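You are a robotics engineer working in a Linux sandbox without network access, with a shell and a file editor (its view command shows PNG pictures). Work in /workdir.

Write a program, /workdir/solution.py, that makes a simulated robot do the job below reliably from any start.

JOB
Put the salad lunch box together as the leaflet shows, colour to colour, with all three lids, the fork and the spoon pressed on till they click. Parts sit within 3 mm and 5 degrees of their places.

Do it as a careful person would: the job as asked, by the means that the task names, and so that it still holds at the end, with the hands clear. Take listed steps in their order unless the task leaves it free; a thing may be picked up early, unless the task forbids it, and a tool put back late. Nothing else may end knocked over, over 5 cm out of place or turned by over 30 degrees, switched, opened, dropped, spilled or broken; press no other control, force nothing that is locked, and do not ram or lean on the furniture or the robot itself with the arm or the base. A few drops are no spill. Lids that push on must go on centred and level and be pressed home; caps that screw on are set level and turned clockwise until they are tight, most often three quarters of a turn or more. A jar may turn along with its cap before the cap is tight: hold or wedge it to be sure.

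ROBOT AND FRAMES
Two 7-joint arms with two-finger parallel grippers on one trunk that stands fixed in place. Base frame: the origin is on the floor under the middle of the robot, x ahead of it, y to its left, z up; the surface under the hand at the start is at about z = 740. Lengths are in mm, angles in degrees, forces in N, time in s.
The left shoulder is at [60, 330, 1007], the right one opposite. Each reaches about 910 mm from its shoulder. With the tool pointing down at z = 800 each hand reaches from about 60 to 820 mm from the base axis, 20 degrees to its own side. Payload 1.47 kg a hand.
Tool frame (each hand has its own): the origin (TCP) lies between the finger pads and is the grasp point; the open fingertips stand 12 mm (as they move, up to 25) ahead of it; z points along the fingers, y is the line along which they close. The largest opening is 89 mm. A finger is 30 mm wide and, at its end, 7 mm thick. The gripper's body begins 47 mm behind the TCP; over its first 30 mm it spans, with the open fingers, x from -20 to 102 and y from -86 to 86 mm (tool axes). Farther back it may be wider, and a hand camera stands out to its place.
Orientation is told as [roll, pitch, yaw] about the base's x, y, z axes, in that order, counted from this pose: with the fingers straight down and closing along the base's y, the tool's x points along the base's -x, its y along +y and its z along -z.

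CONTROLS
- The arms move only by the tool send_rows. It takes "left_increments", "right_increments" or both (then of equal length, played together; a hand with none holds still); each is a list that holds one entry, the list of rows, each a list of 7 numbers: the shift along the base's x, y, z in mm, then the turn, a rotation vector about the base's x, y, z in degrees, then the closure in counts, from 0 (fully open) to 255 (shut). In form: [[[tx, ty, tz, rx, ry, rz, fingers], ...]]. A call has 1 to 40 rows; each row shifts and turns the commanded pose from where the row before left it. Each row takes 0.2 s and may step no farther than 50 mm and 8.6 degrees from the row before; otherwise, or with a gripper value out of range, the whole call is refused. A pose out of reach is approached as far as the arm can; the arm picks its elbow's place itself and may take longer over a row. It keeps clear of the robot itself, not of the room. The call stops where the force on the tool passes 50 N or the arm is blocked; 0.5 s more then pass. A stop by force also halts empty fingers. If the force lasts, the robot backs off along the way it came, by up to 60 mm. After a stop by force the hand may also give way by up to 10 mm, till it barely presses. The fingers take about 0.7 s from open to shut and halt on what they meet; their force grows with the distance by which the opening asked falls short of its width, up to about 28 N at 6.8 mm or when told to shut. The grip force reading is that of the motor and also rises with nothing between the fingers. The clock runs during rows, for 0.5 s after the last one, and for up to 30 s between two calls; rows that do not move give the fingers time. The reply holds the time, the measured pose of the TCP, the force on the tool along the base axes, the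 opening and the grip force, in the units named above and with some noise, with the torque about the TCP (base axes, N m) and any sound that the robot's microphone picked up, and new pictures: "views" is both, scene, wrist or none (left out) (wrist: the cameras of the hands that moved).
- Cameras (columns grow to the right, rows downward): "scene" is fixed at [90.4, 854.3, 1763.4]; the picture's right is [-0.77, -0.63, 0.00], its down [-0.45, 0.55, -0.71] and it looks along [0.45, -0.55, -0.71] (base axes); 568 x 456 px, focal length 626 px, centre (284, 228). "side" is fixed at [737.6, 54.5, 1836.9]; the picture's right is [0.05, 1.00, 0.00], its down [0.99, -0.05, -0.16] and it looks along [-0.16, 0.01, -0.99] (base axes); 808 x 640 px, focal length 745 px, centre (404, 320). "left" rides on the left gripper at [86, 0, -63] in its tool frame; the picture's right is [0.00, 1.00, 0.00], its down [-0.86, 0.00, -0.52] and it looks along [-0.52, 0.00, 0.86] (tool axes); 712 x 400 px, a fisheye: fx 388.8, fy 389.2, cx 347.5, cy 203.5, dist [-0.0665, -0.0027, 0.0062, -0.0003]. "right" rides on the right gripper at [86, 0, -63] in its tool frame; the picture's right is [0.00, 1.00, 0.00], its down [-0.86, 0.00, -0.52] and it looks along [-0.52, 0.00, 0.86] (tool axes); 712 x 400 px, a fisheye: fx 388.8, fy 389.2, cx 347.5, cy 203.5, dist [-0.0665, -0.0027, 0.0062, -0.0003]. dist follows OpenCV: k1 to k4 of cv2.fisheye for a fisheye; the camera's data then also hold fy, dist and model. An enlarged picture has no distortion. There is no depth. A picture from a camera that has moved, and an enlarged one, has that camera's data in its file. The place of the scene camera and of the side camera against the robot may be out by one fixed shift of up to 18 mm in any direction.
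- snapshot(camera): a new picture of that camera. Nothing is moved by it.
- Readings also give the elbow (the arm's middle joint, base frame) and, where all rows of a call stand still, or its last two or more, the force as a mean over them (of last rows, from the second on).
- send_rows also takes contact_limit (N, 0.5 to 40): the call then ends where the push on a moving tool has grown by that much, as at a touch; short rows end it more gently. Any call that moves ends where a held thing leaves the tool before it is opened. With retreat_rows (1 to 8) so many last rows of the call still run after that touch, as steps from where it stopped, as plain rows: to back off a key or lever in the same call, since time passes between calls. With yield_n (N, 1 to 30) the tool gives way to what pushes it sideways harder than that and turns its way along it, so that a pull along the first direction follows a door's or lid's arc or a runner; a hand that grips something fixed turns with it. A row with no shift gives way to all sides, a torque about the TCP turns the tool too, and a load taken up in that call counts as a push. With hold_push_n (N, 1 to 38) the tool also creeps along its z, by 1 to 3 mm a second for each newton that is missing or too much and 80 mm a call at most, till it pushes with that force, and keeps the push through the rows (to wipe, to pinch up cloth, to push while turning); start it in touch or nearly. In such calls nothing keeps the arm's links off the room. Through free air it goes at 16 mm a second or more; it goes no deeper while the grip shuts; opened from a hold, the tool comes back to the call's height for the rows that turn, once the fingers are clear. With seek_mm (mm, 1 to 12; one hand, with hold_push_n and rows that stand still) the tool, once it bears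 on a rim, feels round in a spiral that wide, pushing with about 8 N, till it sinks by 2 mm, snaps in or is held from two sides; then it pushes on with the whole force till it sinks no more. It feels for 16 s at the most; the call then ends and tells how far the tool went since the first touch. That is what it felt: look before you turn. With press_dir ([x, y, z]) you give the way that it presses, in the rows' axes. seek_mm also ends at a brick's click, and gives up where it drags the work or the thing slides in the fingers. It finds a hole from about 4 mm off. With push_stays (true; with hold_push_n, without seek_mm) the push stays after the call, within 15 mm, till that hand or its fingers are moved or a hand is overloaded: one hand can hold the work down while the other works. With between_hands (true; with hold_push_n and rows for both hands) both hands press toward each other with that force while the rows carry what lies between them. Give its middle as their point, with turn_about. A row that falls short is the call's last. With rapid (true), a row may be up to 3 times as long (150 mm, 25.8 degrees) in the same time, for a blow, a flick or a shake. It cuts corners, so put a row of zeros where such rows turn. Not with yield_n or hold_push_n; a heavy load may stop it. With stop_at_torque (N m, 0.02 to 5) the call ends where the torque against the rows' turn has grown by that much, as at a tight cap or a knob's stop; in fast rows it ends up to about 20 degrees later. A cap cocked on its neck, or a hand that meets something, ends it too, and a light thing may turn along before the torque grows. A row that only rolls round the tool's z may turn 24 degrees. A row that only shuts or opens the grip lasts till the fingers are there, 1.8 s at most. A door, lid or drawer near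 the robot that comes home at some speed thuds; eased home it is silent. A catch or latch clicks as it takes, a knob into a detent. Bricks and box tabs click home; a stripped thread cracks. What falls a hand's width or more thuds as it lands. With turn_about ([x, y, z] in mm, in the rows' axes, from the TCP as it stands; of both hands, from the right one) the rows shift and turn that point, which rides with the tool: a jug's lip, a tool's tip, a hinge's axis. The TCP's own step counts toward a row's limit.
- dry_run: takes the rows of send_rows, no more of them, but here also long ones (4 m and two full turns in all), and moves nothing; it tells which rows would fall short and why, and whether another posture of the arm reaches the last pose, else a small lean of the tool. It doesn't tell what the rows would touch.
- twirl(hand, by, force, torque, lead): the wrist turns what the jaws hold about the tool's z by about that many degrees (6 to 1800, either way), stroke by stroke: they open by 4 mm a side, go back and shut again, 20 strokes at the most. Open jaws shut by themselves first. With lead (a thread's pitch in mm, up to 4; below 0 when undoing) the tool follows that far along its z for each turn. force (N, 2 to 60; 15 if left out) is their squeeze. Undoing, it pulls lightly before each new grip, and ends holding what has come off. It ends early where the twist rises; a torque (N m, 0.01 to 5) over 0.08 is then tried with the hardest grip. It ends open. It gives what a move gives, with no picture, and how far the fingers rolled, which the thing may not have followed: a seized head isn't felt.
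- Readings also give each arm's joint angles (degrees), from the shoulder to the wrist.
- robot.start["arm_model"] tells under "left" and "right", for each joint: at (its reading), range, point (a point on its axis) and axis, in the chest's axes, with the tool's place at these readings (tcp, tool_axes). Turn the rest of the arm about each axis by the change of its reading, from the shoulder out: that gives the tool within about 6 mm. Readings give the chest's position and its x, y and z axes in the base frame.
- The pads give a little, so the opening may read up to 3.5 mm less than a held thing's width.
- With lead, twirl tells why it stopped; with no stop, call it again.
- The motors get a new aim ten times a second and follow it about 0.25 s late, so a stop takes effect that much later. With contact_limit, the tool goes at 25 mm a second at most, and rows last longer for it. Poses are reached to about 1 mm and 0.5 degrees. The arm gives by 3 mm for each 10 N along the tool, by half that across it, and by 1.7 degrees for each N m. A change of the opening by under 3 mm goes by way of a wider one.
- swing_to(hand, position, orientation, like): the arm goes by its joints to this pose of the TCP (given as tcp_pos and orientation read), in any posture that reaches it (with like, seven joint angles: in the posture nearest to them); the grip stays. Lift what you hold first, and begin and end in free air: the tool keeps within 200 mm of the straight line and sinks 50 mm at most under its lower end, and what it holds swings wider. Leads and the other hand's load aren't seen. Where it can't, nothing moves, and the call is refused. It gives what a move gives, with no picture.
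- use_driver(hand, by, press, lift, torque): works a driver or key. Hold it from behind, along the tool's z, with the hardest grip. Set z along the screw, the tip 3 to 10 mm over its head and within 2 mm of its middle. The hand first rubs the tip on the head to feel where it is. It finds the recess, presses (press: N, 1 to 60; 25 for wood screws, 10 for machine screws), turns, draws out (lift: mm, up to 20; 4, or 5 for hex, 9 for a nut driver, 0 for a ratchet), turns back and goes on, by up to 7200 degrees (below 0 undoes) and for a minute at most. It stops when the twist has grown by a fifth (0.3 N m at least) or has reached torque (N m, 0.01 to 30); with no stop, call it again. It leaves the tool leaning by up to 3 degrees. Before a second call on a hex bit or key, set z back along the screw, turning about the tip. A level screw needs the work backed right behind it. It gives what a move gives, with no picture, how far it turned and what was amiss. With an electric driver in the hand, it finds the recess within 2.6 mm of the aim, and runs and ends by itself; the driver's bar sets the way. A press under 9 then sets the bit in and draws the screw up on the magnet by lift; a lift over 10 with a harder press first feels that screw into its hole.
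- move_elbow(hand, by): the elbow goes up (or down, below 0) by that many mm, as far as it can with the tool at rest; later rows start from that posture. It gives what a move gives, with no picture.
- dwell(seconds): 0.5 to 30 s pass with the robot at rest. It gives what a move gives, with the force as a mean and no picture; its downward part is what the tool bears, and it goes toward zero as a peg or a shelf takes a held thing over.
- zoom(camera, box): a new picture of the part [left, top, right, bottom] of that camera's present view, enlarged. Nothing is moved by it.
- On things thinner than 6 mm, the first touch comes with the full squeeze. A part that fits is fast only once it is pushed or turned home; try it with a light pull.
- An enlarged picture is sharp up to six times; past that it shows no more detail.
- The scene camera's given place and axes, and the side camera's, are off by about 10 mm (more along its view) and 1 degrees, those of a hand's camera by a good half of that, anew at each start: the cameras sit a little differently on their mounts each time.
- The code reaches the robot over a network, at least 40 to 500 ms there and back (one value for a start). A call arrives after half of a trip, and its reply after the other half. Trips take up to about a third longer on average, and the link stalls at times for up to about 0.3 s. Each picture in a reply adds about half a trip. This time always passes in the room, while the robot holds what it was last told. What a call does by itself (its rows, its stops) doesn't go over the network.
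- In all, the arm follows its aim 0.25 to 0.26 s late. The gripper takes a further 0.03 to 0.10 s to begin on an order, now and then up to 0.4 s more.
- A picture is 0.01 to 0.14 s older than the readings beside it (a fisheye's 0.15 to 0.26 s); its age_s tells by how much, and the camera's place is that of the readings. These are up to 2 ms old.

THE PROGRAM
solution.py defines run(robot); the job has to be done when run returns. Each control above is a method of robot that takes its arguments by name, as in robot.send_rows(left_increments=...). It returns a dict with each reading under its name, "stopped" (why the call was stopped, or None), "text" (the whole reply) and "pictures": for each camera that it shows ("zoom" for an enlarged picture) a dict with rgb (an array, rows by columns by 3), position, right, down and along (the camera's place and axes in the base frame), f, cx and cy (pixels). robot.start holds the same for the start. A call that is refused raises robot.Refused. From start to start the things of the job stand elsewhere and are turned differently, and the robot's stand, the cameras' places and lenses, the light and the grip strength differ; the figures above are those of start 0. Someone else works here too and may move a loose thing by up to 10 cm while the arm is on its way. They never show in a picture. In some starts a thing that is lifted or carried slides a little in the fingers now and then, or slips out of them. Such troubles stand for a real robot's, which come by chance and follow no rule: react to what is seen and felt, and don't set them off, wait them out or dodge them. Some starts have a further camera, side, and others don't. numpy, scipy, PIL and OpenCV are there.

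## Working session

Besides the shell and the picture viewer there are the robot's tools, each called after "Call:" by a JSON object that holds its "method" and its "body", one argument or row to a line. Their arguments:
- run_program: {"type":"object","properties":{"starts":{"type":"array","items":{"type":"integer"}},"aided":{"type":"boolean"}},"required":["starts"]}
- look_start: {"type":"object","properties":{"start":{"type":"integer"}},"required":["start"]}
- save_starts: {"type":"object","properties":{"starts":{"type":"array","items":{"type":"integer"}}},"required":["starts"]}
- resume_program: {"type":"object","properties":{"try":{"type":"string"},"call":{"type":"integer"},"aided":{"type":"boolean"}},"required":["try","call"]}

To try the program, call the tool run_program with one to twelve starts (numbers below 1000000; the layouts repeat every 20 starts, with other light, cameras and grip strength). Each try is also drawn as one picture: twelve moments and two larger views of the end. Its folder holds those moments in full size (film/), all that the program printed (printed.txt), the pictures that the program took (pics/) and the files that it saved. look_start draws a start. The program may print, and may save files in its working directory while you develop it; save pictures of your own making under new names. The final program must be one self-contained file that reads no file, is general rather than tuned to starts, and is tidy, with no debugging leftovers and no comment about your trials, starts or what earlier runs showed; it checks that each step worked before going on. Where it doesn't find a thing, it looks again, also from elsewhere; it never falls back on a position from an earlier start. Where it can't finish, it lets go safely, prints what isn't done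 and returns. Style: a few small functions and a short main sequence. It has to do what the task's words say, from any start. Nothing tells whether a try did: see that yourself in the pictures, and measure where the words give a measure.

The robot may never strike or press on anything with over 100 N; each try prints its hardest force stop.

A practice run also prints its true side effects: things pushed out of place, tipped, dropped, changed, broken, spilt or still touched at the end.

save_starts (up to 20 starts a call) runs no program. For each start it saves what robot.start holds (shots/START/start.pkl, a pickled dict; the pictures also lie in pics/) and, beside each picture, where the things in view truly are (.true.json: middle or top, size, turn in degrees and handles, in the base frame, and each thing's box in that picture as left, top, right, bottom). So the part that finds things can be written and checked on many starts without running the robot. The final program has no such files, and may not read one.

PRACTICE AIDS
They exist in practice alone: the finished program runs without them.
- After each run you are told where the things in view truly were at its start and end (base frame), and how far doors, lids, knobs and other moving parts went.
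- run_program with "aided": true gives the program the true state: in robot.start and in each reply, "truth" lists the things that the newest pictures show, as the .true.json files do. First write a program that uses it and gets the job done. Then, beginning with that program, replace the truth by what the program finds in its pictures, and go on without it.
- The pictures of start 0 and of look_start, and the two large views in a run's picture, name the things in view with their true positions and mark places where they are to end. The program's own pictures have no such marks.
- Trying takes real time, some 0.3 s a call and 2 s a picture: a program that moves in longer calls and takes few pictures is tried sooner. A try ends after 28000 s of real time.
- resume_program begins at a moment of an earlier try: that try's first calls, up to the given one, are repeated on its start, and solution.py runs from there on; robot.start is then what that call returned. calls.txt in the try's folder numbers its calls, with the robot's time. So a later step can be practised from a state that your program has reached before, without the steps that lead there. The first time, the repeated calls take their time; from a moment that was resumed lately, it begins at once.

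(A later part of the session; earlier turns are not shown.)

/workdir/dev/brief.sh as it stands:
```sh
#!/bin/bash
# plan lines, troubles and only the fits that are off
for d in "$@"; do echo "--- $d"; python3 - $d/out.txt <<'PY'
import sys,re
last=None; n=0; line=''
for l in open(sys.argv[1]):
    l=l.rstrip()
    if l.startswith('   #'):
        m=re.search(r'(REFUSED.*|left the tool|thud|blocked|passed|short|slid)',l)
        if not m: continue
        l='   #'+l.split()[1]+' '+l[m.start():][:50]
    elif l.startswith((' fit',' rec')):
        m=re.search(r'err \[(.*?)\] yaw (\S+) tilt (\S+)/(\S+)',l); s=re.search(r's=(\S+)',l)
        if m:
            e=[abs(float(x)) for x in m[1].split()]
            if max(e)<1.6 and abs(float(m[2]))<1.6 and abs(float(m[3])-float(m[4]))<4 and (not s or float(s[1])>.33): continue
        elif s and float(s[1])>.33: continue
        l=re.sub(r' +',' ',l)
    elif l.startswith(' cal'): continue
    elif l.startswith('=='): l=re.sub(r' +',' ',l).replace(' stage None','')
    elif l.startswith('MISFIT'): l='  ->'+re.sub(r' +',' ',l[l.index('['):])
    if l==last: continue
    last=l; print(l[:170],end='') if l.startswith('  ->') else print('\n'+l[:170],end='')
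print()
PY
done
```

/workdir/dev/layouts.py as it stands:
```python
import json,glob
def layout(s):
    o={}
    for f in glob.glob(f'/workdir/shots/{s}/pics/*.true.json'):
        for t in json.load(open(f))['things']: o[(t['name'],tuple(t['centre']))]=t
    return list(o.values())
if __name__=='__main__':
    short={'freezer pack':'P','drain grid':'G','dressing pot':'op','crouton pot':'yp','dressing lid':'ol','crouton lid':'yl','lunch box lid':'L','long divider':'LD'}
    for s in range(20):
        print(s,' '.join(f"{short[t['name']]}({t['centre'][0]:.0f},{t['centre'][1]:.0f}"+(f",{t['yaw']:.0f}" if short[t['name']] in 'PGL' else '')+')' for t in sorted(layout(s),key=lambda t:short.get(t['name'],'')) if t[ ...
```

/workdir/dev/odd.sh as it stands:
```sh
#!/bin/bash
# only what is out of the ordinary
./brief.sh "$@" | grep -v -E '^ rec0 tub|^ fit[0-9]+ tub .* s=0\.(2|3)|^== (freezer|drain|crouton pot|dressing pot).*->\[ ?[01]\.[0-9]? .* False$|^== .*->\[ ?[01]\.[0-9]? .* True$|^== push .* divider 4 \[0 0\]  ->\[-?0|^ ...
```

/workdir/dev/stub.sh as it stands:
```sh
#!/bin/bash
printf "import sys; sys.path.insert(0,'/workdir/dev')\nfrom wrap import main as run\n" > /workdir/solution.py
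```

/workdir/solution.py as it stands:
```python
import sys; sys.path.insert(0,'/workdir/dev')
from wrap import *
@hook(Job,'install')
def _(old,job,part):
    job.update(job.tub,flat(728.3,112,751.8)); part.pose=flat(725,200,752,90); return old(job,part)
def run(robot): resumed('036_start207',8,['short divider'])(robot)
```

```bash
cd /workdir/dev; ./brief.sh ../runs/039*; grep -n " rec" ../runs/039*/out.txt | head -20; grep -B4 -A1 "hold_push_n': 3" ../runs/039*/out.txt | sed -E 's/ q \[[^]]*\]//' | cut -c1-220 | head -40
```

```text
--- ../runs/039_start207

 rec1 short divider None 6.3s
 rec3 short divider [728. 227. 751. 0. 0. 176.] err [-0.3 -3.9 -0.8] yaw -1.3 tilt 0.0/13 5.1s
 rec4 short divider [728. 232. 754. 90. -0. 178.] err [-0.7 0.7 0.6] yaw 7.8 tilt 90.2/90 4.0s
== push short divider 5 [ 0. 40.]  ->[-0.1]
 rec5 short divider [731. 321. 755. 90. -0. -2.] err [ 0.3 -0.3 1.8] yaw -84.4 tilt 90.0/90 8.3s
 rec6 short divider [729. 270. 753. 90. -0. 177.] err [ 0.3 -0.5 0.5] yaw -84.5 tilt 89.8/90 2.8s
 fit8 short divider v[37] s=0.32 d=[ 0.2 -0.3 0.1 -0. -0.1 0. ] PLATE [([730.0, 296.0, 753.0], -8.0, 90)]
== short divider right cost 44 lean 40 put [12. 0. 0. 0.]
 fit9 short divider v[41] s=0.63 d=[ 0. -0.1 0. -0.4 -0. -0. ] err [-0.1 -0.6 -0.7] yaw 0.1 tilt 0.8/180
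 fit10 short divider v[42] s=0.62 d=[ 0. -0. -0. -0.2 -0. 0. ] err [-0.1 -0.6 -0.7] yaw 0.1 tilt 1.0/180
 fit11 short divider v[43, 44] s=0.71 d=[-1.2 -0.3 1.6 -0.4 1. -0.1] err [ 0.4 -0.8 0.2] yaw -0.4 tilt 1.1/179
== push short divider 4 [0 0]  ->[-0.8]
11: rec1 short divider None  6.3s
41: rec2 short divider [728. 238. 753. -14.   0. 177.] err [-0.   0.7  0.7] yaw -0.1 tilt 13.8/13 7.9s
52: rec3 short divider [728. 227. 751.   0.   0. 176.] err [-0.3 -3.9 -0.8] yaw -1.3 tilt 0.0/13 5.1s
68: rec4 short divider [728. 232. 754.  90.  -0. 178.] err [-0.7  0.7  0.6] yaw 7.8 tilt 90.2/90 4.0s
107: rec5 short divider [731. 321. 755.  90.  -0.  -2.] err [ 0.3 -0.3  1.8] yaw -84.4 tilt 90.0/90 8.3s
118: rec6 short divider [729. 270. 753.  90.  -0. 177.] err [ 0.3 -0.5  0.5] yaw -84.5 tilt 89.8/90 2.8s
   # 72 send l 891.9 [709.5, 250.3, 940.0] [0.1, -0.2, 85.6] F [-0.21, 0.01, 0.26] M [0.0, 0.01, 0.05] w 0.0 20.1  
   # 73 send l 897.3 [709.1, 250.9, 832.0] [-0.1, 0.1, 85.6] F [0.15, -0.34, 0.0] M [0.03, 0.01, -0.01] w 0.0 20.5 {'contact_limit': 4} 
   # 74 send l 902.5 [709.5, 239.8, 832.1] [-0.1, 0.1, 85.6] F [0.05, -0.06, -0.04] M [0.0, -0.01, -0.04] w 0.0 20.5 {'contact_limit': 1.5} 
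   # 75 send l 904.8 [709.8, 239.8, 827.3] [-0.1, 0.2, 85.6] F [0.2, -0.1, 0.5] M [-0.03, -0.01, -0.03] w 0.0 19.3 {'contact_limit': 3} stopped in row 8 (left hand): LIMIT
   # 76 send l 909.6 [712.1, 284.8, 817.3] [-0.1, 0.1, 85.6] F [0.18, -0.14, 0.34] M [0.0, 0.03, 0.02] w 0.0 21.2 {'hold_push_n': 3, 'press_dir': [0, 0, -1]} 
   # 77 send l 912.0 [713.1, 285.0, 940.3] [-0.1, 0.1, 85.6] F [-0.4, -0.2, -0.1] M [0.01, 0.02, 0.01] w 0.0 20.5  
```

```bash
cd /workdir/dev; sed -i 's/<480/<300/' mc.py; (OMP_NUM_THREADS=1 python3 mc.py 3 & OMP_NUM_THREADS=1 timeout 560 python3 plans.py | grep -v "^[0-9]*\.1 [^N]*$"; wait); ./stub.sh
```

```text
155 0
0.0 l28 l21 l10 l13 l12 l25 l10 r18 l33 r36 l32 l8 12s
1.0 l26 l18 l15 l13 l3 l11 l6 r11 l25 l68 l20 l8 22s
2.0 l26 l26 l6 l11 l4 l13 l6 r11 l25 r20 l20 l8 21s
3.0 l26 l18 l5 l15 r4 r11 l11 r7 l31 r16 r25 l7 28s
4.0 l18 l20 l11 l16 l8 l27 l10 r18 l33 r35 l32 l8 16s
5.0 l28 D(-35,-20,2)l22 l12 l15 r3 r22 r11 r4 l36 r6 r21 r7 43s
6.0 l28 l20 l11 l16 l7 l24 l10 r17 l33 Sr49 l32 l8 18s
7.0 l18 l21 l12 l13 l8 l24 l11 r18 l33 r38 l32 l8 18s
8.0 l17 l18 l8 l10 l16 r17 r6 r8 l28 r17 l23 l7 24s
9.0 l32 l25 l24 r17 l12 r25 l21 r10 l44 Sr27 l41 l11 15s
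10.0 l26 l32 l12 l14 l3 l11 l6 r11 l25 r20 l20 l8 23s
11.0 l26 D(-10,-39,3)l33 l19 r16 l12 r25 r9 r10 l44 Sr27 l41 l11 28s
12.0 l26 l18 l6 l8 l9 l11 l6 r11 l25 r21 l20 l8 23s
13.0 l42 l30 l22 r25 l13 r18 r6 r7 l56 r19 r35 r11 17s
14.0 l16 D(-20,35,1)l18 l6 l19 r8 l11 l7 l13 l24 r28 l17 l8 59s
```

Call:
{"method": "run_program", "body": {
  "starts": [210,211,212,213,214,215,216,217,218,219,227,228],
  "aided": true
}}

```text
start 210: the program ran to its end; ended at 1116 s after 611 calls; force stops 0; side effects: none; picture: runs/040_start210/film.png
truly, at the start (base frame, mm): freezer pack middle [702.0, 282.0, 761.0], turned 0.0 degrees; freezer pack middle [725.0, 459.0, 761.0], turned 105.0 degrees; drain grid middle [434.0, 318.0, 763.0], turned 172.0 degrees; long divider middle [679.0, -49.0, 778.0], turned -90.0 degrees; short divider middle [667.0, 477.0, 778.0], turned 0.0 degrees; dressing pot middle [590.0, 531.0, 774.0], turned -152.0 degrees; crouton pot middle [415.0, 198.0, 762.0], turned -176.0 degrees; dressing lid middle [549.0, 308.0, 759.0], turned -4.0 degrees; crouton lid middle [408.0, 0.0, 747.0], turned 120.0 degrees; lunch box lid middle [632.0, -286.0, 767.0], turned -140.0 degrees; lunch fork middle [479.0, 149.0, 764.0], turned -90.0 degrees; lunch spoon middle [479.0, -30.0, 764.0], turned -90.0 degrees; lunch board middle [617.0, 112.0, 759.0], turned -90.0 degrees; lunch tub middle [677.0, 112.0, 785.0], turned -90.0 degrees
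truly, at the end (base frame, mm): freezer pack middle [643.0, 155.0, 765.0], turned -89.0 degrees; freezer pack middle [710.0, 154.0, 765.0], turned 90.0 degrees; drain grid middle [677.0, 156.0, 787.0], turned 90.0 degrees; long divider middle [677.0, 83.0, 782.0], turned -90.0 degrees; short divider middle [677.0, 44.0, 782.0], turned 180.0 degrees; dressing pot middle [637.0, 44.0, 778.0], turned 147.0 degrees; crouton pot middle [717.0, 44.0, 778.0], turned 39.0 degrees; dressing lid middle [637.0, 44.0, 797.0], turned -46.0 degrees; crouton lid middle [717.0, 44.0, 797.0], turned 104.0 degrees; lunch box lid middle [677.0, 111.0, 827.0], turned -90.0 degrees; lunch fork middle [631.0, 104.0, 833.0], turned -90.0 degrees; lunch spoon middle [723.0, 104.0, 833.0], turned -90.0 degrees; red striped towel middle [605.0, 732.0, 759.0], its own corners [[579.0, 819.0, 753.0], [514.0, 699.0, 741.0], [592.0, 623.0, 742.0], [778.0, 772.0, 742.0]], 31% lying open; green napkin middle [349.0, 783.0, 760.0], its own corners [[371.0, 768.0, 740.0], [333.0, 663.0, 741.0], [396.0, 743.0, 751.0], [332.0, 927.0, 741.0]], 18% lying open

start 211: the program ran to its end; ended at 1137 s after 690 calls; force stops 0; side effects: none; picture: runs/040_start211/film.png
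truly, at the start (base frame, mm): freezer pack middle [490.0, 229.0, 759.0], turned -9.0 degrees; freezer pack middle [764.0, 302.0, 761.0], turned -92.0 degrees; drain grid middle [554.0, 343.0, 765.0], turned -94.0 degrees; long divider middle [729.0, -150.0, 778.0], turned -90.0 degrees; short divider middle [717.0, 377.0, 778.0], turned 0.0 degrees; dressing pot middle [634.0, 188.0, 774.0], turned -65.0 degrees; crouton pot middle [596.0, -221.0, 774.0], turned 123.0 degrees; dressing lid middle [460.0, -198.0, 747.0], turned -29.0 degrees; crouton lid middle [439.0, -42.0, 747.0], turned 93.0 degrees; lunch box lid middle [727.0, -393.0, 767.0], turned -80.0 degrees; lunch fork middle [529.0, 49.0, 764.0], turned -90.0 degrees; lunch spoon middle [529.0, -131.0, 764.0], turned -90.0 degrees; lunch board middle [667.0, 12.0, 759.0], turned -90.0 degrees; lunch tub middle [727.0, 12.0, 785.0], turned -90.0 degrees
truly, at the end (base frame, mm): freezer pack middle [762.0, 52.0, 765.0], turned 90.0 degrees; freezer pack middle [694.0, 52.0, 765.0], turned -90.0 degrees; drain grid middle [730.0, 54.0, 787.0], turned 90.0 degrees; long divider middle [730.0, -19.0, 782.0], turned -90.0 degrees; short divider middle [729.0, -58.0, 782.0], turned 179.0 degrees; dressing pot middle [689.0, -58.0, 778.0], turned -84.0 degrees; crouton pot middle [769.0, -57.0, 778.0], turned 157.0 degrees; dressing lid middle [689.0, -58.0, 797.0], turned -6.0 degrees; crouton lid middle [769.0, -57.0, 797.0], turned 152.0 degrees; lunch box lid middle [729.0, 10.0, 827.0], turned -90.0 degrees; lunch fork middle [683.0, 3.0, 833.0], turned -90.0 degrees; lunch spoon middle [775.0, 3.0, 833.0], turned -90.0 degrees; red striped towel middle [655.0, 631.0, 759.0], its own corners [[630.0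, 719.0, 753.0], [564.0, 599.0, 741.0], [642.0, 523.0, 742.0], [828.0, 671.0, 742.0]], 31% lying open; green napkin middle [400.0, 683.0, 760.0], its own corners [[421.0, 668.0, 740.0], [383.0, 562.0, 741.0], [446.0, 643.0, 751.0], [382.0, 827.0, 741.0]], 18% lying open

start 212: the program ran to its end; ended at 997 s after 598 calls; force stops 0; side effects: none; picture: runs/040_start212/film.png
truly, at the start (base frame, mm): freezer pack middle [702.0, 282.0, 761.0], turned 0.0 degrees; freezer pack middle [555.0, 287.0, 761.0], turned 9.0 degrees; drain grid middle [540.0, 429.0, 765.0], turned -131.0 degrees; long divider middle [679.0, -49.0, 778.0], turned -90.0 degrees; short divider middle [667.0, 477.0, 778.0], turned 0.0 degrees; dressing pot middle [426.0, 192.0, 762.0], turned -163.0 degrees; crouton pot middle [416.0, 68.0, 762.0], turned -27.0 degrees; dressing lid middle [554.0, 96.0, 759.0], turned -170.0 degrees; crouton lid middle [399.0, -43.0, 747.0], turned -49.0 degrees; lunch box lid middle [637.0, -235.0, 767.0], turned 111.0 degrees; lunch fork middle [479.0, 149.0, 764.0], turned -90.0 degrees; lunch spoon middle [479.0, -30.0, 764.0], turned -90.0 degrees; lunch board middle [617.0, 112.0, 759.0], turned -90.0 degrees; lunch tub middle [677.0, 112.0, 785.0], turned -90.0 degrees
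truly, at the end (base frame, mm): freezer pack middle [645.0, 154.0, 765.0], turned -90.0 degrees; freezer pack middle [711.0, 154.0, 765.0], turned -90.0 degrees; drain grid middle [678.0, 156.0, 787.0], turned 90.0 degrees; long divider middle [679.0, 83.0, 782.0], turned -90.0 degrees; short divider middle [679.0, 44.0, 782.0], turned -180.0 degrees; dressing pot middle [639.0, 44.0, 778.0], turned 176.0 degrees; crouton pot middle [719.0, 44.0, 778.0], turned -79.0 degrees; dressing lid middle [639.0, 44.0, 797.0], turned 171.0 degrees; crouton lid middle [719.0, 44.0, 797.0], turned -46.0 degrees; lunch box lid middle [679.0, 112.0, 827.0], turned -90.0 degrees; lunch fork middle [633.0, 104.0, 833.0], turned -90.0 degrees; lunch spoon middle [725.0, 105.0, 833.0], turned -90.0 degrees; red striped towel middle [605.0, 732.0, 759.0], its own corners [[579.0, 819.0, 753.0], [514.0, 699.0, 741.0], [592.0, 623.0, 742.0], [778.0, 772.0, 742.0]], 31% lying open; green napkin middle [349.0, 783.0, 760.0], its own corners [[371.0, 768.0, 740.0], [333.0, 663.0, 741.0], [396.0, 743.0, 751.0], [332.0, 927.0, 741.0]], 18% lying open

start 213: the program ran to its end; ended at 1139 s after 668 calls; force stops 0; side effects: none; picture: runs/040_start213/film.png
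truly, at the start (base frame, mm): freezer pack middle [752.0, 132.0, 761.0], turned 0.0 degrees; freezer pack middle [733.0, 223.0, 761.0], turned -14.0 degrees; drain grid middle [570.0, 286.0, 765.0], turned 38.0 degrees; long divider middle [729.0, -200.0, 778.0], turned -90.0 degrees; short divider middle [717.0, 327.0, 778.0], turned 0.0 degrees; dressing pot middle [606.0, 133.0, 774.0], turned 25.0 degrees; crouton pot middle [450.0, 45.0, 762.0], turned -61.0 degrees; dressing lid middle [452.0, -54.0, 747.0], turned -139.0 degrees; crouton lid middle [592.0, -389.0, 759.0], turned 152.0 degrees; lunch box lid middle [725.0, -369.0, 767.0], turned 91.0 degrees; lunch fork middle [529.0, -1.0, 764.0], turned -90.0 degrees; lunch spoon middle [529.0, -181.0, 764.0], turned -90.0 degrees; lunch board middle [667.0, -38.0, 759.0], turned -90.0 degrees; lunch tub middle [727.0, -38.0, 785.0], turned -90.0 degrees
truly, at the end (base frame, mm): freezer pack middle [762.0, 4.0, 765.0], turned -89.0 degrees; freezer pack middle [694.0, 5.0, 765.0], turned -90.0 degrees; drain grid middle [728.0, 6.0, 787.0], turned -90.0 degrees; long divider middle [728.0, -66.0, 782.0], turned -90.0 degrees; short divider middle [728.0, -104.0, 782.0], turned 0.0 degrees; dressing pot middle [688.0, -105.0, 778.0], turned 11.0 degrees; crouton pot middle [768.0, -104.0, 778.0], turned -53.0 degrees; dressing lid middle [688.0, -105.0, 797.0], turned -124.0 degrees; crouton lid middle [768.0, -104.0, 797.0], turned -156.0 degrees; lunch box lid middle [728.0, -37.0, 827.0], turned -90.0 degrees; lunch fork middle [682.0, -44.0, 833.0], turned -90.0 degrees; lunch spoon middle [774.0, -44.0, 833.0], turned -90.0 degrees; red striped towel middle [655.0, 581.0, 759.0], its own corners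 [[630.0, 669.0, 753.0], [564.0, 549.0, 741.0], [642.0, 473.0, 742.0], [828.0, 621.0, 742.0]], 31% lying open; green napkin middle [400.0, 633.0, 760.0], its own corners [[421.0, 618.0, 740.0], [383.0, 512.0, 741.0], [446.0, 593.0, 751.0], [382.0, 777.0, 741.0]], 18% lying open

start 214: the program ran to its end; ended at 1266 s after 746 calls; force stops 0; side effects: none; picture: runs/040_start214/film.png
truly, at the start (base frame, mm): freezer pack middle [692.0, 325.0, 761.0], turned 177.0 degrees; freezer pack middle [638.0, 417.0, 761.0], turned -19.0 degrees; drain grid middle [494.0, 512.0, 765.0], turned -170.0 degrees; long divider middle [679.0, 0.0, 778.0], turned -90.0 degrees; short divider middle [667.0, 527.0, 778.0], turned 0.0 degrees; dressing pot middle [548.0, -33.0, 774.0], turned -169.0 degrees; crouton pot middle [400.0, 238.0, 762.0], turned 32.0 degrees; dressing lid middle [545.0, 73.0, 759.0], turned 173.0 degrees; crouton lid middle [544.0, 304.0, 759.0], turned -117.0 degrees; lunch box lid middle [623.0, -224.0, 767.0], turned 109.0 degrees; lunch fork middle [479.0, 199.0, 764.0], turned -90.0 degrees; lunch spoon middle [479.0, 19.0, 764.0], turned -90.0 degrees; lunch board middle [617.0, 162.0, 759.0], turned -90.0 degrees; lunch tub middle [677.0, 162.0, 785.0], turned -90.0 degrees
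truly, at the end (base frame, mm): freezer pack middle [643.0, 203.0, 765.0], turned 91.0 degrees; freezer pack middle [710.0, 203.0, 765.0], turned -90.0 degrees; drain grid middle [677.0, 204.0, 787.0], turned 90.0 degrees; long divider middle [678.0, 133.0, 782.0], turned -90.0 degrees; short divider middle [677.0, 95.0, 782.0], turned 180.0 degrees; dressing pot middle [637.0, 94.0, 778.0], turned -158.0 degrees; crouton pot middle [717.0, 94.0, 778.0], turned -87.0 degrees; dressing lid middle [637.0, 94.0, 797.0], turned 149.0 degrees; crouton lid middle [717.0, 94.0, 797.0], turned -157.0 degrees; lunch box lid middle [677.0, 162.0, 827.0], turned -90.0 degrees; lunch fork middle [631.0, 154.0, 833.0], turned -90.0 degrees; lunch spoon middle [723.0, 154.0, 833.0], turned -90.0 degrees; red striped towel middle [605.0, 782.0, 759.0], its own corners [[580.0, 869.0, 753.0], [514.0, 749.0, 741.0], [592.0, 673.0, 742.0], [779.0, 821.0, 742.0]], 31% lying open; green napkin middle [350.0, 833.0, 760.0], its own corners [[371.0, 818.0, 740.0], [333.0, 712.0, 741.0], [396.0, 793.0, 751.0], [332.0, 977.0, 741.0]], 18% lying open

start 215: the program ran to its end; ended at 1148 s after 612 calls; force stops 0; side effects: none; picture: runs/040_start215/film.png
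truly, at the start (base frame, mm): freezer pack middle [702.0, 132.0, 761.0], turned 0.0 degrees; freezer pack middle [702.0, 214.0, 761.0], turned 0.0 degrees; drain grid middle [455.0, 269.0, 765.0], turned -151.0 degrees; long divider middle [679.0, -200.0, 778.0], turned -90.0 degrees; short divider middle [667.0, 327.0, 778.0], turned 0.0 degrees; dressing pot middle [516.0, 123.0, 774.0], turned 93.0 degrees; crouton pot middle [544.0, 50.0, 774.0], turned -82.0 degrees; dressing lid middle [398.0, -135.0, 747.0], turned -46.0 degrees; crouton lid middle [395.0, 53.0, 747.0], turned -40.0 degrees; lunch box lid middle [645.0, -436.0, 767.0], turned -54.0 degrees; lunch fork middle [479.0, -1.0, 764.0], turned -90.0 degrees; lunch spoon middle [479.0, -181.0, 764.0], turned -90.0 degrees; lunch board middle [617.0, -38.0, 759.0], turned -90.0 degrees; lunch tub middle [677.0, -38.0, 785.0], turned -90.0 degrees
truly, at the end (base frame, mm): freezer pack middle [710.0, 3.0, 765.0], turned -90.0 degrees; freezer pack middle [642.0, 4.0, 765.0], turned -90.0 degrees; drain grid middle [678.0, 5.0, 787.0], turned -90.0 degrees; long divider middle [677.0, -67.0, 782.0], turned -90.0 degrees; short divider middle [677.0, -105.0, 782.0], turned 0.0 degrees; dressing pot middle [637.0, -106.0, 778.0], turned 73.0 degrees; crouton pot middle [717.0, -105.0, 778.0], turned -98.0 degrees; dressing lid middle [637.0, -106.0, 797.0], turned -30.0 degrees; crouton lid middle [717.0, -105.0, 797.0], turned -44.0 degrees; lunch box lid middle [677.0, -38.0, 827.0], turned -90.0 degrees; lunch fork middle [631.0, -45.0, 833.0], turned -90.0 degrees; lunch spoon middle [723.0, -45.0, 833.0], turned -90.0 degrees; red striped towel middle [605.0, 582.0, 759.0], its own corners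 [[580.0, 669.0, 753.0], [514.0, 549.0, 741.0], [592.0, 473.0, 742.0], [778.0, 621.0, 742.0]], 31% lying open; green napkin middle [350.0, 633.0, 760.0], its own corners [[371.0, 618.0, 740.0], [333.0, 512.0, 741.0], [396.0, 593.0, 751.0], [332.0, 777.0, 741.0]], 18% lying open

start 216: the program ran to its end; ended at 999 s after 629 calls; force stops 0; side effects: none; picture: runs/040_start216/film.png
truly, at the start (base frame, mm): freezer pack middle [702.0, 232.0, 761.0], turned 0.0 degrees; freezer pack middle [705.0, 332.0, 761.0], turned 0.0 degrees; drain grid middle [541.0, 387.0, 765.0], turned 70.0 degrees; long divider middle [679.0, -100.0, 778.0], turned -90.0 degrees; short divider middle [667.0, 427.0, 778.0], turned 0.0 degrees; dressing pot middle [540.0, 195.0, 774.0], turned 149.0 degrees; crouton pot middle [396.0, -60.0, 762.0], turned 127.0 degrees; dressing lid middle [435.0, 227.0, 754.0], turned -78.0 degrees; crouton lid middle [412.0, -144.0, 747.0], turned -120.0 degrees; lunch box lid middle [626.0, -329.0, 767.0], turned 67.0 degrees; lunch fork middle [479.0, 99.0, 764.0], turned -90.0 degrees; lunch spoon middle [479.0, -81.0, 764.0], turned -90.0 degrees; lunch board middle [617.0, 62.0, 759.0], turned -90.0 degrees; lunch tub middle [677.0, 62.0, 785.0], turned -90.0 degrees
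truly, at the end (base frame, mm): freezer pack middle [643.0, 103.0, 765.0], turned -89.0 degrees; freezer pack middle [710.0, 104.0, 765.0], turned -90.0 degrees; drain grid middle [678.0, 106.0, 787.0], turned -90.0 degrees; long divider middle [678.0, 33.0, 782.0], turned -90.0 degrees; short divider middle [678.0, -6.0, 782.0], turned 180.0 degrees; dressing pot middle [638.0, -6.0, 778.0], turned 121.0 degrees; crouton pot middle [718.0, -5.0, 778.0], turned 133.0 degrees; dressing lid middle [638.0, -6.0, 797.0], turned -106.0 degrees; crouton lid middle [718.0, -5.0, 797.0], turned 138.0 degrees; lunch box lid middle [677.0, 62.0, 827.0], turned -90.0 degrees; lunch fork middle [631.0, 55.0, 833.0], turned -90.0 degrees; lunch spoon middle [723.0, 55.0, 833.0], turned -90.0 degrees; red striped towel middle [605.0, 682.0, 759.0], its own corners [[580.0, 769.0, 753.0], [514.0, 649.0, 741.0], [592.0, 573.0, 742.0], [778.0, 721.0, 742.0]], 31% lying open; green napkin middle [350.0, 733.0, 760.0], its own corners [[371.0, 718.0, 740.0], [333.0, 612.0, 741.0], [396.0, 693.0, 751.0], [332.0, 877.0, 741.0]], 18% lying open

start 217: the program ran to its end; ended at 1553 s after 791 calls; force stops 0; side effects: none; picture: runs/040_start217/film.png
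truly, at the start (base frame, mm): freezer pack middle [702.0, 282.0, 761.0], turned 0.0 degrees; freezer pack middle [608.0, 535.0, 761.0], turned -68.0 degrees; drain grid middle [464.0, 402.0, 765.0], turned 168.0 degrees; long divider middle [679.0, -50.0, 778.0], turned -90.0 degrees; short divider middle [667.0, 477.0, 778.0], turned 0.0 degrees; dressing pot middle [597.0, 367.0, 774.0], turned -170.0 degrees; crouton pot middle [532.0, 191.0, 774.0], turned -14.0 degrees; dressing lid middle [396.0, 154.0, 747.0], turned 59.0 degrees; crouton lid middle [543.0, -40.0, 759.0], turned 1.0 degrees; lunch box lid middle [645.0, -279.0, 767.0], turned 2.0 degrees; lunch fork middle [479.0, 149.0, 764.0], turned -90.0 degrees; lunch spoon middle [479.0, -31.0, 764.0], turned -90.0 degrees; lunch board middle [617.0, 112.0, 759.0], turned -90.0 degrees; lunch tub middle [677.0, 112.0, 785.0], turned -90.0 degrees
truly, at the end (base frame, mm): freezer pack middle [709.0, 154.0, 765.0], turned -90.0 degrees; freezer pack middle [643.0, 153.0, 765.0], turned -90.0 degrees; drain grid middle [677.0, 155.0, 787.0], turned 90.0 degrees; long divider middle [677.0, 83.0, 782.0], turned -90.0 degrees; short divider middle [677.0, 44.0, 782.0], turned 180.0 degrees; dressing pot middle [637.0, 44.0, 778.0], turned 115.0 degrees; crouton pot middle [717.0, 44.0, 778.0], turned -44.0 degrees; dressing lid middle [637.0, 44.0, 797.0], turned 56.0 degrees; crouton lid middle [717.0, 44.0, 797.0], turned -10.0 degrees; lunch box lid middle [677.0, 112.0, 827.0], turned -90.0 degrees; lunch fork middle [631.0, 104.0, 833.0], turned -90.0 degrees; lunch spoon middle [723.0, 104.0, 833.0], turned -90.0 degrees; red striped towel middle [605.0, 732.0, 759.0], its own corners [[580.0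, 819.0, 753.0], [514.0, 699.0, 741.0], [592.0, 623.0, 742.0], [779.0, 771.0, 742.0]], 31% lying open; green napkin middle [350.0, 783.0, 760.0], its own corners [[371.0, 768.0, 740.0], [333.0, 662.0, 741.0], [396.0, 743.0, 751.0], [332.0, 927.0, 741.0]], 18% lying open

start 218: the program ran to its end; ended at 1135 s after 640 calls; force stops 0; side effects: none; picture: runs/040_start218/film.png
truly, at the start (base frame, mm): freezer pack middle [702.0, 232.0, 761.0], turned 0.0 degrees; freezer pack middle [730.0, 425.0, 761.0], turned -82.0 degrees; drain grid middle [516.0, 439.0, 765.0], turned 132.0 degrees; long divider middle [679.0, -100.0, 778.0], turned -90.0 degrees; short divider middle [667.0, 427.0, 778.0], turned 0.0 degrees; dressing pot middle [384.0, 137.0, 762.0], turned -103.0 degrees; crouton pot middle [551.0, -114.0, 774.0], turned 10.0 degrees; dressing lid middle [539.0, 266.0, 759.0], turned 47.0 degrees; crouton lid middle [398.0, 50.0, 747.0], turned -167.0 degrees; lunch box lid middle [605.0, -303.0, 767.0], turned 144.0 degrees; lunch fork middle [479.0, 99.0, 764.0], turned -90.0 degrees; lunch spoon middle [479.0, -81.0, 764.0], turned -90.0 degrees; lunch board middle [617.0, 62.0, 759.0], turned -90.0 degrees; lunch tub middle [677.0, 62.0, 785.0], turned -90.0 degrees
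truly, at the end (base frame, mm): freezer pack middle [711.0, 104.0, 765.0], turned -91.0 degrees; freezer pack middle [644.0, 104.0, 765.0], turned 90.0 degrees; drain grid middle [678.0, 107.0, 787.0], turned 90.0 degrees; long divider middle [678.0, 33.0, 782.0], turned -90.0 degrees; short divider middle [677.0, -6.0, 782.0], turned 180.0 degrees; dressing pot middle [638.0, -6.0, 778.0], turned -120.0 degrees; crouton pot middle [717.0, -6.0, 778.0], turned 35.0 degrees; dressing lid middle [638.0, -6.0, 797.0], turned 15.0 degrees; crouton lid middle [717.0, -6.0, 797.0], turned -171.0 degrees; lunch box lid middle [678.0, 62.0, 827.0], turned -90.0 degrees; lunch fork middle [632.0, 54.0, 833.0], turned -90.0 degrees; lunch spoon middle [724.0, 54.0, 833.0], turned -90.0 degrees; red striped towel middle [605.0, 682.0, 759.0], its own corners [[580.0, 769.0, 753.0], [514.0, 649.0, 741.0], [592.0, 573.0, 742.0], [778.0, 721.0, 742.0]], 31% lying open; green napkin middle [350.0, 733.0, 760.0], its own corners [[371.0, 718.0, 740.0], [333.0, 612.0, 741.0], [396.0, 693.0, 751.0], [332.0, 877.0, 741.0]], 18% lying open

start 219: the program ran to its end; ended at 1197 s after 717 calls; force stops 0; side effects: none; picture: runs/040_start219/film.png
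truly, at the start (base frame, mm): freezer pack middle [634.0, 215.0, 761.0], turned -179.0 degrees; freezer pack middle [671.0, 299.0, 761.0], turned -161.0 degrees; drain grid middle [477.0, 395.0, 765.0], turned 70.0 degrees; long divider middle [679.0, -99.0, 778.0], turned -90.0 degrees; short divider middle [667.0, 427.0, 778.0], turned 0.0 degrees; dressing pot middle [401.0, 206.0, 761.0], turned -84.0 degrees; crouton pot middle [540.0, 77.0, 774.0], turned -32.0 degrees; dressing lid middle [401.0, 133.0, 747.0], turned 162.0 degrees; crouton lid middle [406.0, -81.0, 747.0], turned -67.0 degrees; lunch box lid middle [598.0, -326.0, 767.0], turned 162.0 degrees; lunch fork middle [479.0, 99.0, 764.0], turned -90.0 degrees; lunch spoon middle [479.0, -80.0, 764.0], turned -90.0 degrees; lunch board middle [617.0, 62.0, 759.0], turned -90.0 degrees; lunch tub middle [677.0, 62.0, 785.0], turned -90.0 degrees
truly, at the end (base frame, mm): freezer pack middle [644.0, 105.0, 765.0], turned -90.0 degrees; freezer pack middle [711.0, 104.0, 765.0], turned 91.0 degrees; drain grid middle [677.0, 105.0, 787.0], turned -90.0 degrees; long divider middle [678.0, 33.0, 782.0], turned -90.0 degrees; short divider middle [678.0, -6.0, 782.0], turned 179.0 degrees; dressing pot middle [638.0, -6.0, 778.0], turned 175.0 degrees; crouton pot middle [718.0, -6.0, 778.0], turned -50.0 degrees; dressing lid middle [638.0, -6.0, 797.0], turned 153.0 degrees; crouton lid middle [718.0, -6.0, 797.0], turned -80.0 degrees; lunch box lid middle [678.0, 62.0, 827.0], turned -90.0 degrees; lunch fork middle [632.0, 54.0, 833.0], turned -90.0 degrees; lunch spoon middle [724.0, 54.0, 833.0], turned -90.0 degrees; red striped towel middle [605.0, 682.0, 759.0], its own corners [[579.0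, 769.0, 753.0], [514.0, 649.0, 741.0], [592.0, 573.0, 742.0], [778.0, 722.0, 742.0]], 31% lying open; green napkin middle [349.0, 733.0, 760.0], its own corners [[371.0, 718.0, 740.0], [333.0, 613.0, 741.0], [396.0, 693.0, 751.0], [332.0, 877.0, 741.0]], 18% lying open

start 227: the program ran to its end; ended at 1297 s after 784 calls; force stops 0; side effects: none; picture: runs/040_start227/film.png
truly, at the start (base frame, mm): freezer pack middle [722.0, 292.0, 761.0], turned -87.0 degrees; freezer pack middle [643.0, 544.0, 761.0], turned -118.0 degrees; drain grid middle [512.0, 376.0, 765.0], turned -87.0 degrees; long divider middle [729.0, -50.0, 778.0], turned -90.0 degrees; short divider middle [717.0, 477.0, 778.0], turned 0.0 degrees; dressing pot middle [473.0, 253.0, 762.0], turned -105.0 degrees; crouton pot middle [606.0, 87.0, 774.0], turned 10.0 degrees; dressing lid middle [471.0, 136.0, 747.0], turned 67.0 degrees; crouton lid middle [455.0, -11.0, 747.0], turned -7.0 degrees; lunch box lid middle [621.0, -265.0, 767.0], turned -86.0 degrees; lunch fork middle [529.0, 149.0, 764.0], turned -90.0 degrees; lunch spoon middle [529.0, -31.0, 764.0], turned -90.0 degrees; lunch board middle [667.0, 112.0, 759.0], turned -90.0 degrees; lunch tub middle [727.0, 112.0, 785.0], turned -90.0 degrees
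truly, at the end (base frame, mm): freezer pack middle [763.0, 153.0, 765.0], turned -90.0 degrees; freezer pack middle [693.0, 153.0, 765.0], turned 90.0 degrees; drain grid middle [728.0, 155.0, 787.0], turned 90.0 degrees; long divider middle [728.0, 83.0, 782.0], turned -90.0 degrees; short divider middle [728.0, 45.0, 782.0], turned -180.0 degrees; dressing pot middle [688.0, 44.0, 778.0], turned -130.0 degrees; crouton pot middle [768.0, 45.0, 778.0], turned -11.0 degrees; dressing lid middle [688.0, 44.0, 797.0], turned 35.0 degrees; crouton lid middle [768.0, 45.0, 797.0], turned -12.0 degrees; lunch box lid middle [728.0, 112.0, 827.0], turned -90.0 degrees; lunch fork middle [682.0, 105.0, 833.0], turned -90.0 degrees; lunch spoon middle [774.0, 105.0, 833.0], turned -90.0 degrees; red striped towel middle [655.0, 731.0, 759.0], its own corners [[630.0, 819.0, 753.0], [564.0, 699.0, 741.0], [642.0, 623.0, 742.0], [829.0, 771.0, 742.0]], 31% lying open; green napkin middle [400.0, 783.0, 760.0], its own corners [[421.0, 768.0, 740.0], [383.0, 662.0, 741.0], [446.0, 743.0, 751.0], [382.0, 927.0, 741.0]], 18% lying open

start 228: the program ran to its end; ended at 1186 s after 642 calls; force stops 0; side effects: none; picture: runs/040_start228/film.png
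truly, at the start (base frame, mm): freezer pack middle [695.0, 254.0, 761.0], turned 52.0 degrees; freezer pack middle [544.0, 255.0, 761.0], turned -16.0 degrees; drain grid middle [553.0, 447.0, 765.0], turned -75.0 degrees; long divider middle [679.0, -100.0, 778.0], turned -90.0 degrees; short divider middle [667.0, 427.0, 778.0], turned 0.0 degrees; dressing pot middle [407.0, 236.0, 762.0], turned -169.0 degrees; crouton pot middle [406.0, -86.0, 762.0], turned -37.0 degrees; dressing lid middle [560.0, -92.0, 759.0], turned 176.0 degrees; crouton lid middle [470.0, -204.0, 759.0], turned -163.0 degrees; lunch box lid middle [646.0, -353.0, 767.0], turned -70.0 degrees; lunch fork middle [479.0, 99.0, 764.0], turned -90.0 degrees; lunch spoon middle [479.0, -81.0, 764.0], turned -90.0 degrees; lunch board middle [617.0, 62.0, 759.0], turned -90.0 degrees; lunch tub middle [677.0, 62.0, 785.0], turned -90.0 degrees
truly, at the end (base frame, mm): freezer pack middle [644.0, 103.0, 765.0], turned -90.0 degrees; freezer pack middle [711.0, 104.0, 765.0], turned -91.0 degrees; drain grid middle [678.0, 105.0, 787.0], turned -90.0 degrees; long divider middle [678.0, 33.0, 782.0], turned -90.0 degrees; short divider middle [678.0, -5.0, 782.0], turned 180.0 degrees; dressing pot middle [638.0, -6.0, 778.0], turned -111.0 degrees; crouton pot middle [717.0, -5.0, 778.0], turned -31.0 degrees; dressing lid middle [638.0, -6.0, 797.0], turned -165.0 degrees; crouton lid middle [717.0, -5.0, 797.0], turned 152.0 degrees; lunch box lid middle [677.0, 62.0, 827.0], turned -90.0 degrees; lunch fork middle [631.0, 55.0, 833.0], turned -90.0 degrees; lunch spoon middle [723.0, 55.0, 833.0], turned -90.0 degrees; red striped towel middle [605.0, 682.0, 759.0], its own corners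 [[580.0, 769.0, 753.0], [514.0, 649.0, 741.0], [592.0, 573.0, 742.0], [778.0, 721.0, 742.0]], 31% lying open; green napkin middle [350.0, 733.0, 760.0], its own corners [[371.0, 718.0, 740.0], [333.0, 612.0, 741.0], [396.0, 693.0, 751.0], [332.0, 877.0, 741.0]], 18% lying open
```

```bash
cd /workdir/dev; ./odd.sh ../runs/040* | grep -v "^== \(long\|short\|fork\|spoon\)\| rec[0-9]* \(fork\|long divider\).*tilt 0.0/[034]" | cut -c1-150
```

```text
--- ../runs/040_start210
== box lid right cost 20 lean 30 put [0. 0. 0. 0.]
--- ../runs/040_start211
 rec9 short divider [719. 377. 752. 0. 0. 90.] err [ 1.7 -0.1 0. ] yaw -0.3 tilt 0.0/0 0.5s
== push freezer pack 5 [-10.4 -38.6]  ->[-0.1]
   #452 REFUSED it found no way there; nothing moved
 fit71 short divider v[109, 110] s=0.62 d=[-1.7 -0.4 0.5 0.1 0. -0.4] err [-0.9 2.1 0.8] yaw -0.2 tilt 0.3/0
 fit73 short divider v[111, 112] s=0.63 d=[ 0.2 0. 0. 0. -0.2 -0.1] err [-0.3 2.3 0.6] yaw -0.3 tilt 0.2/1
== set down box lid right lean 0 [ 408. -389. 740. 0. 0. -90.]
== box lid right cost 27 lean 40 put [0. 0. 0. 0.]
--- ../runs/040_start212
 fit70 short divider v[106, 107] s=0.60 d=[ 1.4 -0.1 1.4 0.3 0.1 -0. ] err [-0.5 -1.7 0.9] yaw -0.3 tilt 0.3/0
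== box lid right cost 22 lean 30 put [0. 0. 0. 0.]
--- ../runs/040_start213
 rec9 short divider [719. 326. 752. 0. 0. 90.] err [ 1.6 -0.7 0.3] yaw -0.3 tilt 0.0/0 0.9s
== drain grid left cost 22 lean 30 put [ 0. 0. 0. 180.]
 fit29 drain grid v[48] s=0.20 d=[ 8.2 4.4 0. -0. -0. 0.3] err [-51.3 16. -0.3] yaw 0.3 tilt 0.0/0
the drain grid is no longer where it was
== box lid right cost 19 lean 20 put [0. 0. 0. 0.]
 fit86 spoon v[131, 132] s=0.41 d=[-0.1 -0.1 -0.4 -0. 0.2 0.1] err [-0.2 -1.9 -0.7] yaw 0.4 tilt 8.1/8  ->[ 0.7 -0. 0.1] False
--- ../runs/040_start214
== push freezer pack 5 [-20. 34.6]  ->[-0.1]
== freezer pack left cost 18 lean 0 put [ 8. -5. 0. 180.]
 fit24 freezer pack v[44] s=0.03 d=[ 0.8 -2.2 0. -0. 0. -0.3] err [ -7.2 -71.5 -0. ] yaw 9.1 tilt 0.1/0
the freezer pack is no longer where it was
   #511 left the tool; the commanded pose is now the measu
the short divider is not in the hand
== box lid right cost 28 lean 40 put [0. 0. 0. 0.]
   #588 left the tool; the commanded pose is now the measu
the box lid is not in the hand
== box lid right cost 31 lean 50 put [0. 0. 0. 0.]
--- ../runs/040_start215
== box lid right cost 10 lean 0 put [0. 0. 0. 0.]
--- ../runs/040_start216
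== push short divider 4 [0 0]  ->[-1.1]
== box lid right cost 18 lean 20 put [0. 0. 0. 0.]
 fit75 box lid v[113, 114] s=0.33 d=[-0.2 -0.3 0.2 -0. 0. -0. ] err [-1. 0.5 0.2] yaw -0.3 tilt 0.2/0
--- ../runs/040_start217
 rec2 freezer pack [609. 536. 752. -7. -2. 113.] err [ 0.6 0.1 -0.5] yaw 0.9 tilt 7.3/0 2.3s
== freezer pack left cost 21 lean 0 put [ 8. -5. 0. 180.]
   #150 left the tool; the commanded pose is now the measu
the freezer pack is not in the hand
 rec66 long divider [679. -45. 752. 0. 0. -0.] err [-0.4 1. 0.1] yaw -0.1 tilt 0.0/5 0.4s
 fit69 long divider v[107, 108] s=0.47 d=[ 1.5 0.4 -16.4 -0.1 -0. 0.2] err [-0.3 1.8 -0.4] yaw 0.2 tilt 0.1/4
 rec71 short divider [662. 477. 752. 0. 0. 90.] err [-1.9 0.8 -0.2] yaw 0.0 tilt 0.0/9 0.3s
 fit72 short divider v[112] s=0.55 d=[-0. 2. -0. -0. 0. -0.1] err [-3.9 0.8 -0.2] yaw -0.1 tilt 0.0/9
 fit73 short divider v[113] s=0.38 d=[-0. -0.4 -0. -0. 0. 0.7] err [-3.4 0.8 -0.2] yaw 0.6 tilt 0.0/9
   #490 left the tool; the commanded pose is now the measu
the short divider is not in the hand
 rec75 short divider [604. 476. 753. 89. -0. 92.] err [0.2 0.5 0.9] yaw 3.2 tilt 89.4/90 1.5s
   #528 REFUSED it found no way there; nothing moved
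 fit78 short divider v[125] s=0.58 d=[ 0. 0.6 0. 0.2 -0. -0.1] err [-1. 0.6 -0.1] yaw -0.0 tilt 0.9/179
 fit79 short divider v[126] s=0.46 d=[-0. -0.3 0. 0.2 0. 0.1] err [-1.1 0.2 -0.1] yaw 0.0 tilt 0.7/179
   #553 left the tool; the commanded pose is now the measu
 fit80 short divider v[127, 128] s=0.63 d=[-1.2 -0.7 -0.9 -0.2 4. 0. ] err [ 0.4 -0.3 -1. ] yaw -0.0 tilt 4.0/176
== set down box lid right lean 40 [ 359. -288. 740. 0. 0. -90.]
   #610 thud | stopped in row 8 (right hand): the held thi
the box lid is not in the hand
== box lid right cost 36 lean 30 put [0. 0. 0. 0.]
 fit88 box lid v[141] s=0.23 d=[ 0.7 -0.5 -0.1 -0. 0.2 -0.2] err [ 0.8 -0.1 -0.8] yaw -0.7 tilt 0.2/0
the box lid is no longer where it was
== box lid right cost 40 lean 30 put [0. 0. 0. 0.]
 fit92 box lid v[149] s=0.26 d=[ 0.1 -0.2 -0.2 -0. 0.2 -0.3] err [ 0.7 -0. -0.7] yaw -0.8 tilt 0.2/0
 fit93 box lid v[150, 151] s=0.29 d=[-0.2 -0.2 -0.1 -0.1 0.2 -0. ] err [ 0.1 -0. 0.2] yaw 0.1 tilt 0.4/0
--- ../runs/040_start218
== push freezer pack 5 [-10.4 38.6]  ->[0.4]
== box lid right cost 15 lean 20 put [0. 0. 0. 0.]
--- ../runs/040_start219
== set down freezer pack left lean 60 [ 417. -188. 740. 0. 0. -90.]
== set down dressing pot right lean 60 [420. 212. 740. 0. 0. 60.]
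 rec69 long divider [679. -95. 752. 0. 0. 0.] err [0.1 1.1 0.1] yaw 0.0 tilt 0.0/5 0.4s
== push short divider 4 [0 0]  ->[-1.0]
== box lid right cost 14 lean 20 put [0. 0. 0. 0.]
   #575 left the tool; the commanded pose is now the measu
the box lid is not in the hand
== box lid right cost 14 lean 30 put [0. 0. 0. 0.]
--- ../runs/040_start227
 rec4 crouton pot [605. 88. 754. 0. 0. 39.] err [-0.7 0.6 1.8] yaw 0.0 tilt 0.0/0 24.5s
 rec6 crouton lid [455. -11. 742. 0. 0. 64.] err [-0.5 0.3 2.2] yaw 0.0 tilt 0.0/0 3.7s
 rec10 box lid [ 621. -265. 755. 0. 0. -86.] err [-0.5 -0. 2.6] yaw -0.4 tilt 0.0/0 13.4s
 rec11 spoon [529. -30. 762. 0. 0. -90.] err [-0.4 0.9 2. ] yaw 0.1 tilt 0.0/0 0.4s
 fit63 long divider v[97] s=0.42 d=[ 0. 2.4 -0. -0. -0. 0.1] err [-0.1 3.5 -0.4] yaw 0.0 tilt 0.0/3
 fit64 long divider v[98] s=0.49 d=[-0. 1.1 -0. -0. 0. -0.2] err [-0.1 4.6 -0.4] yaw -0.2 tilt 0.0/3
== box lid right cost 38 lean 50 put [0. 0. 0. 0.]
 fit75 box lid v[113] s=0.68 d=[ 3.2 -1.8 0. 0. -0. -0.2] err [-2.1 -2.1 0.6] yaw -0.4 tilt 0.0/0
 fit76 box lid v[114] s=0.62 d=[-0.5 -0.3 0.4 0. 0.3 0. ] err [-2.4 -1.8 0.9] yaw -0.4 tilt 0.3/0
 fit77 box lid v[115, 116] s=0.27 d=[-0. -0.2 -1.2 0. 3.5 -0.1] err [ 0.2 -2. 0.7] yaw 0.1 tilt 3.3/0
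 fit79 box lid v[117, 118] s=0.25 d=[-0.6 0. 0.1 0.1 1.8 -0. ] err [-0.1 -2. 0.1] yaw -0.5 tilt 2.1/2
 fit81 box lid v[119, 120] s=0.25 d=[-0.9 -0.1 -0.1 -0. 1.9 0.1] err [-0.2 -2.2 -0. ] yaw 0.3 tilt 2.0/2
== set down box lid right lean 50 [ 619. -267. 753. 0. 0. -86.]
the box lid has shifted in the hand
== box lid right cost 42 lean 50 put [0. 0. 0. 0.]
 fit84 box lid v[127] s=0.68 d=[ 3.1 -1.8 0. 0. 0. -0.2] err [-1.6 -1.6 0.5] yaw -0.3 tilt 0.0/0
 fit85 box lid v[128] s=0.62 d=[-0.5 -0.3 0.3 0. 0.3 0. ] err [-2. -1.2 0.8] yaw -0.3 tilt 0.3/0
 fit86 box lid v[129, 130] s=0.26 d=[-0.1 -0.1 -1.2 0. 3.3 -0.1] err [ 0.3 -1.9 1.1] yaw 0.0 tilt 3.4/0
 fit88 box lid v[131, 132] s=0.26 d=[-0.4 -0.1 0.1 0. 1.7 -0. ] err [-0.6 -2.5 0.2] yaw 0.3 tilt 2.1/2
 fit90 box lid v[133, 134] s=0.25 d=[-1. 0. 0.2 -0. 1.8 0.2] err [-0.6 -1.8 0.1] yaw -0.5 tilt 1.6/3
 fit92 box lid v[135, 136] s=0.23 d=[-0.6 -0.1 -0.1 -0.1 1.7 -0. ] err [-0.4 -2. 0.3] yaw -0.6 tilt 1.9/2
== set down box lid right lean 50 [ 617. -265. 753. -0. 0. -86.]
the box lid has shifted in the hand
 rec94 box lid [ 617. -260. 753. 0. 0. -86.] err [0. 1.6 0.7] yaw 0.2 tilt 0.0/0 4.6s
== box lid right cost 43 lean 60 put [0. 0. 0. 0.]
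 fit95 box lid v[143] s=0.69 d=[ 3.4 -1.8 -0. 0. 0. -0.2] err [-1.6 -1.9 0.6] yaw 0.0 tilt 0.1/0
 fit96 box lid v[144] s=0.61 d=[-0.2 -0.5 0.1 -0. 0.2 -0. ] err [-2. -1.8 0.7] yaw 0.0 tilt 0.3/0
 fit97 box lid v[145, 146] s=0.33 d=[-0.7 -0.1 -1.6 -0. 2.5 -0. ] err [ 0.4 -1.5 -1. ] yaw -0.2 tilt 2.3/0
 fit99 box lid v[147, 148, 149] s=0.53 d=[-1.6 -0.2 1.4 0.4 -0.3 -0. ] err [-1.6 0.7 1. ] yaw 0.2 tilt 0.5/0
 fit100 tub v[147, 148, 149] s=0.15 d=[ 0.8 -0.3 -0. -0. 0. 0.1] err [ 0.5 -0.3 -0.4] yaw 0.2 tilt 0.0/0  ->[1.8 1.4 0. ] True
--- ../runs/040_start228
== freezer pack left cost 15 lean 0 put [ 4. 10. 0. 180.]
 fit15 freezer pack v[28] s=0.04 d=[-3.5 -1.9 0. 0. -0. -0. ] err [30.5 44.2 0.2] yaw 9.8 tilt 0.1/0
the freezer pack is no longer where it was
== box lid right cost 17 lean 20 put [0. 0. 0. 0.]
```

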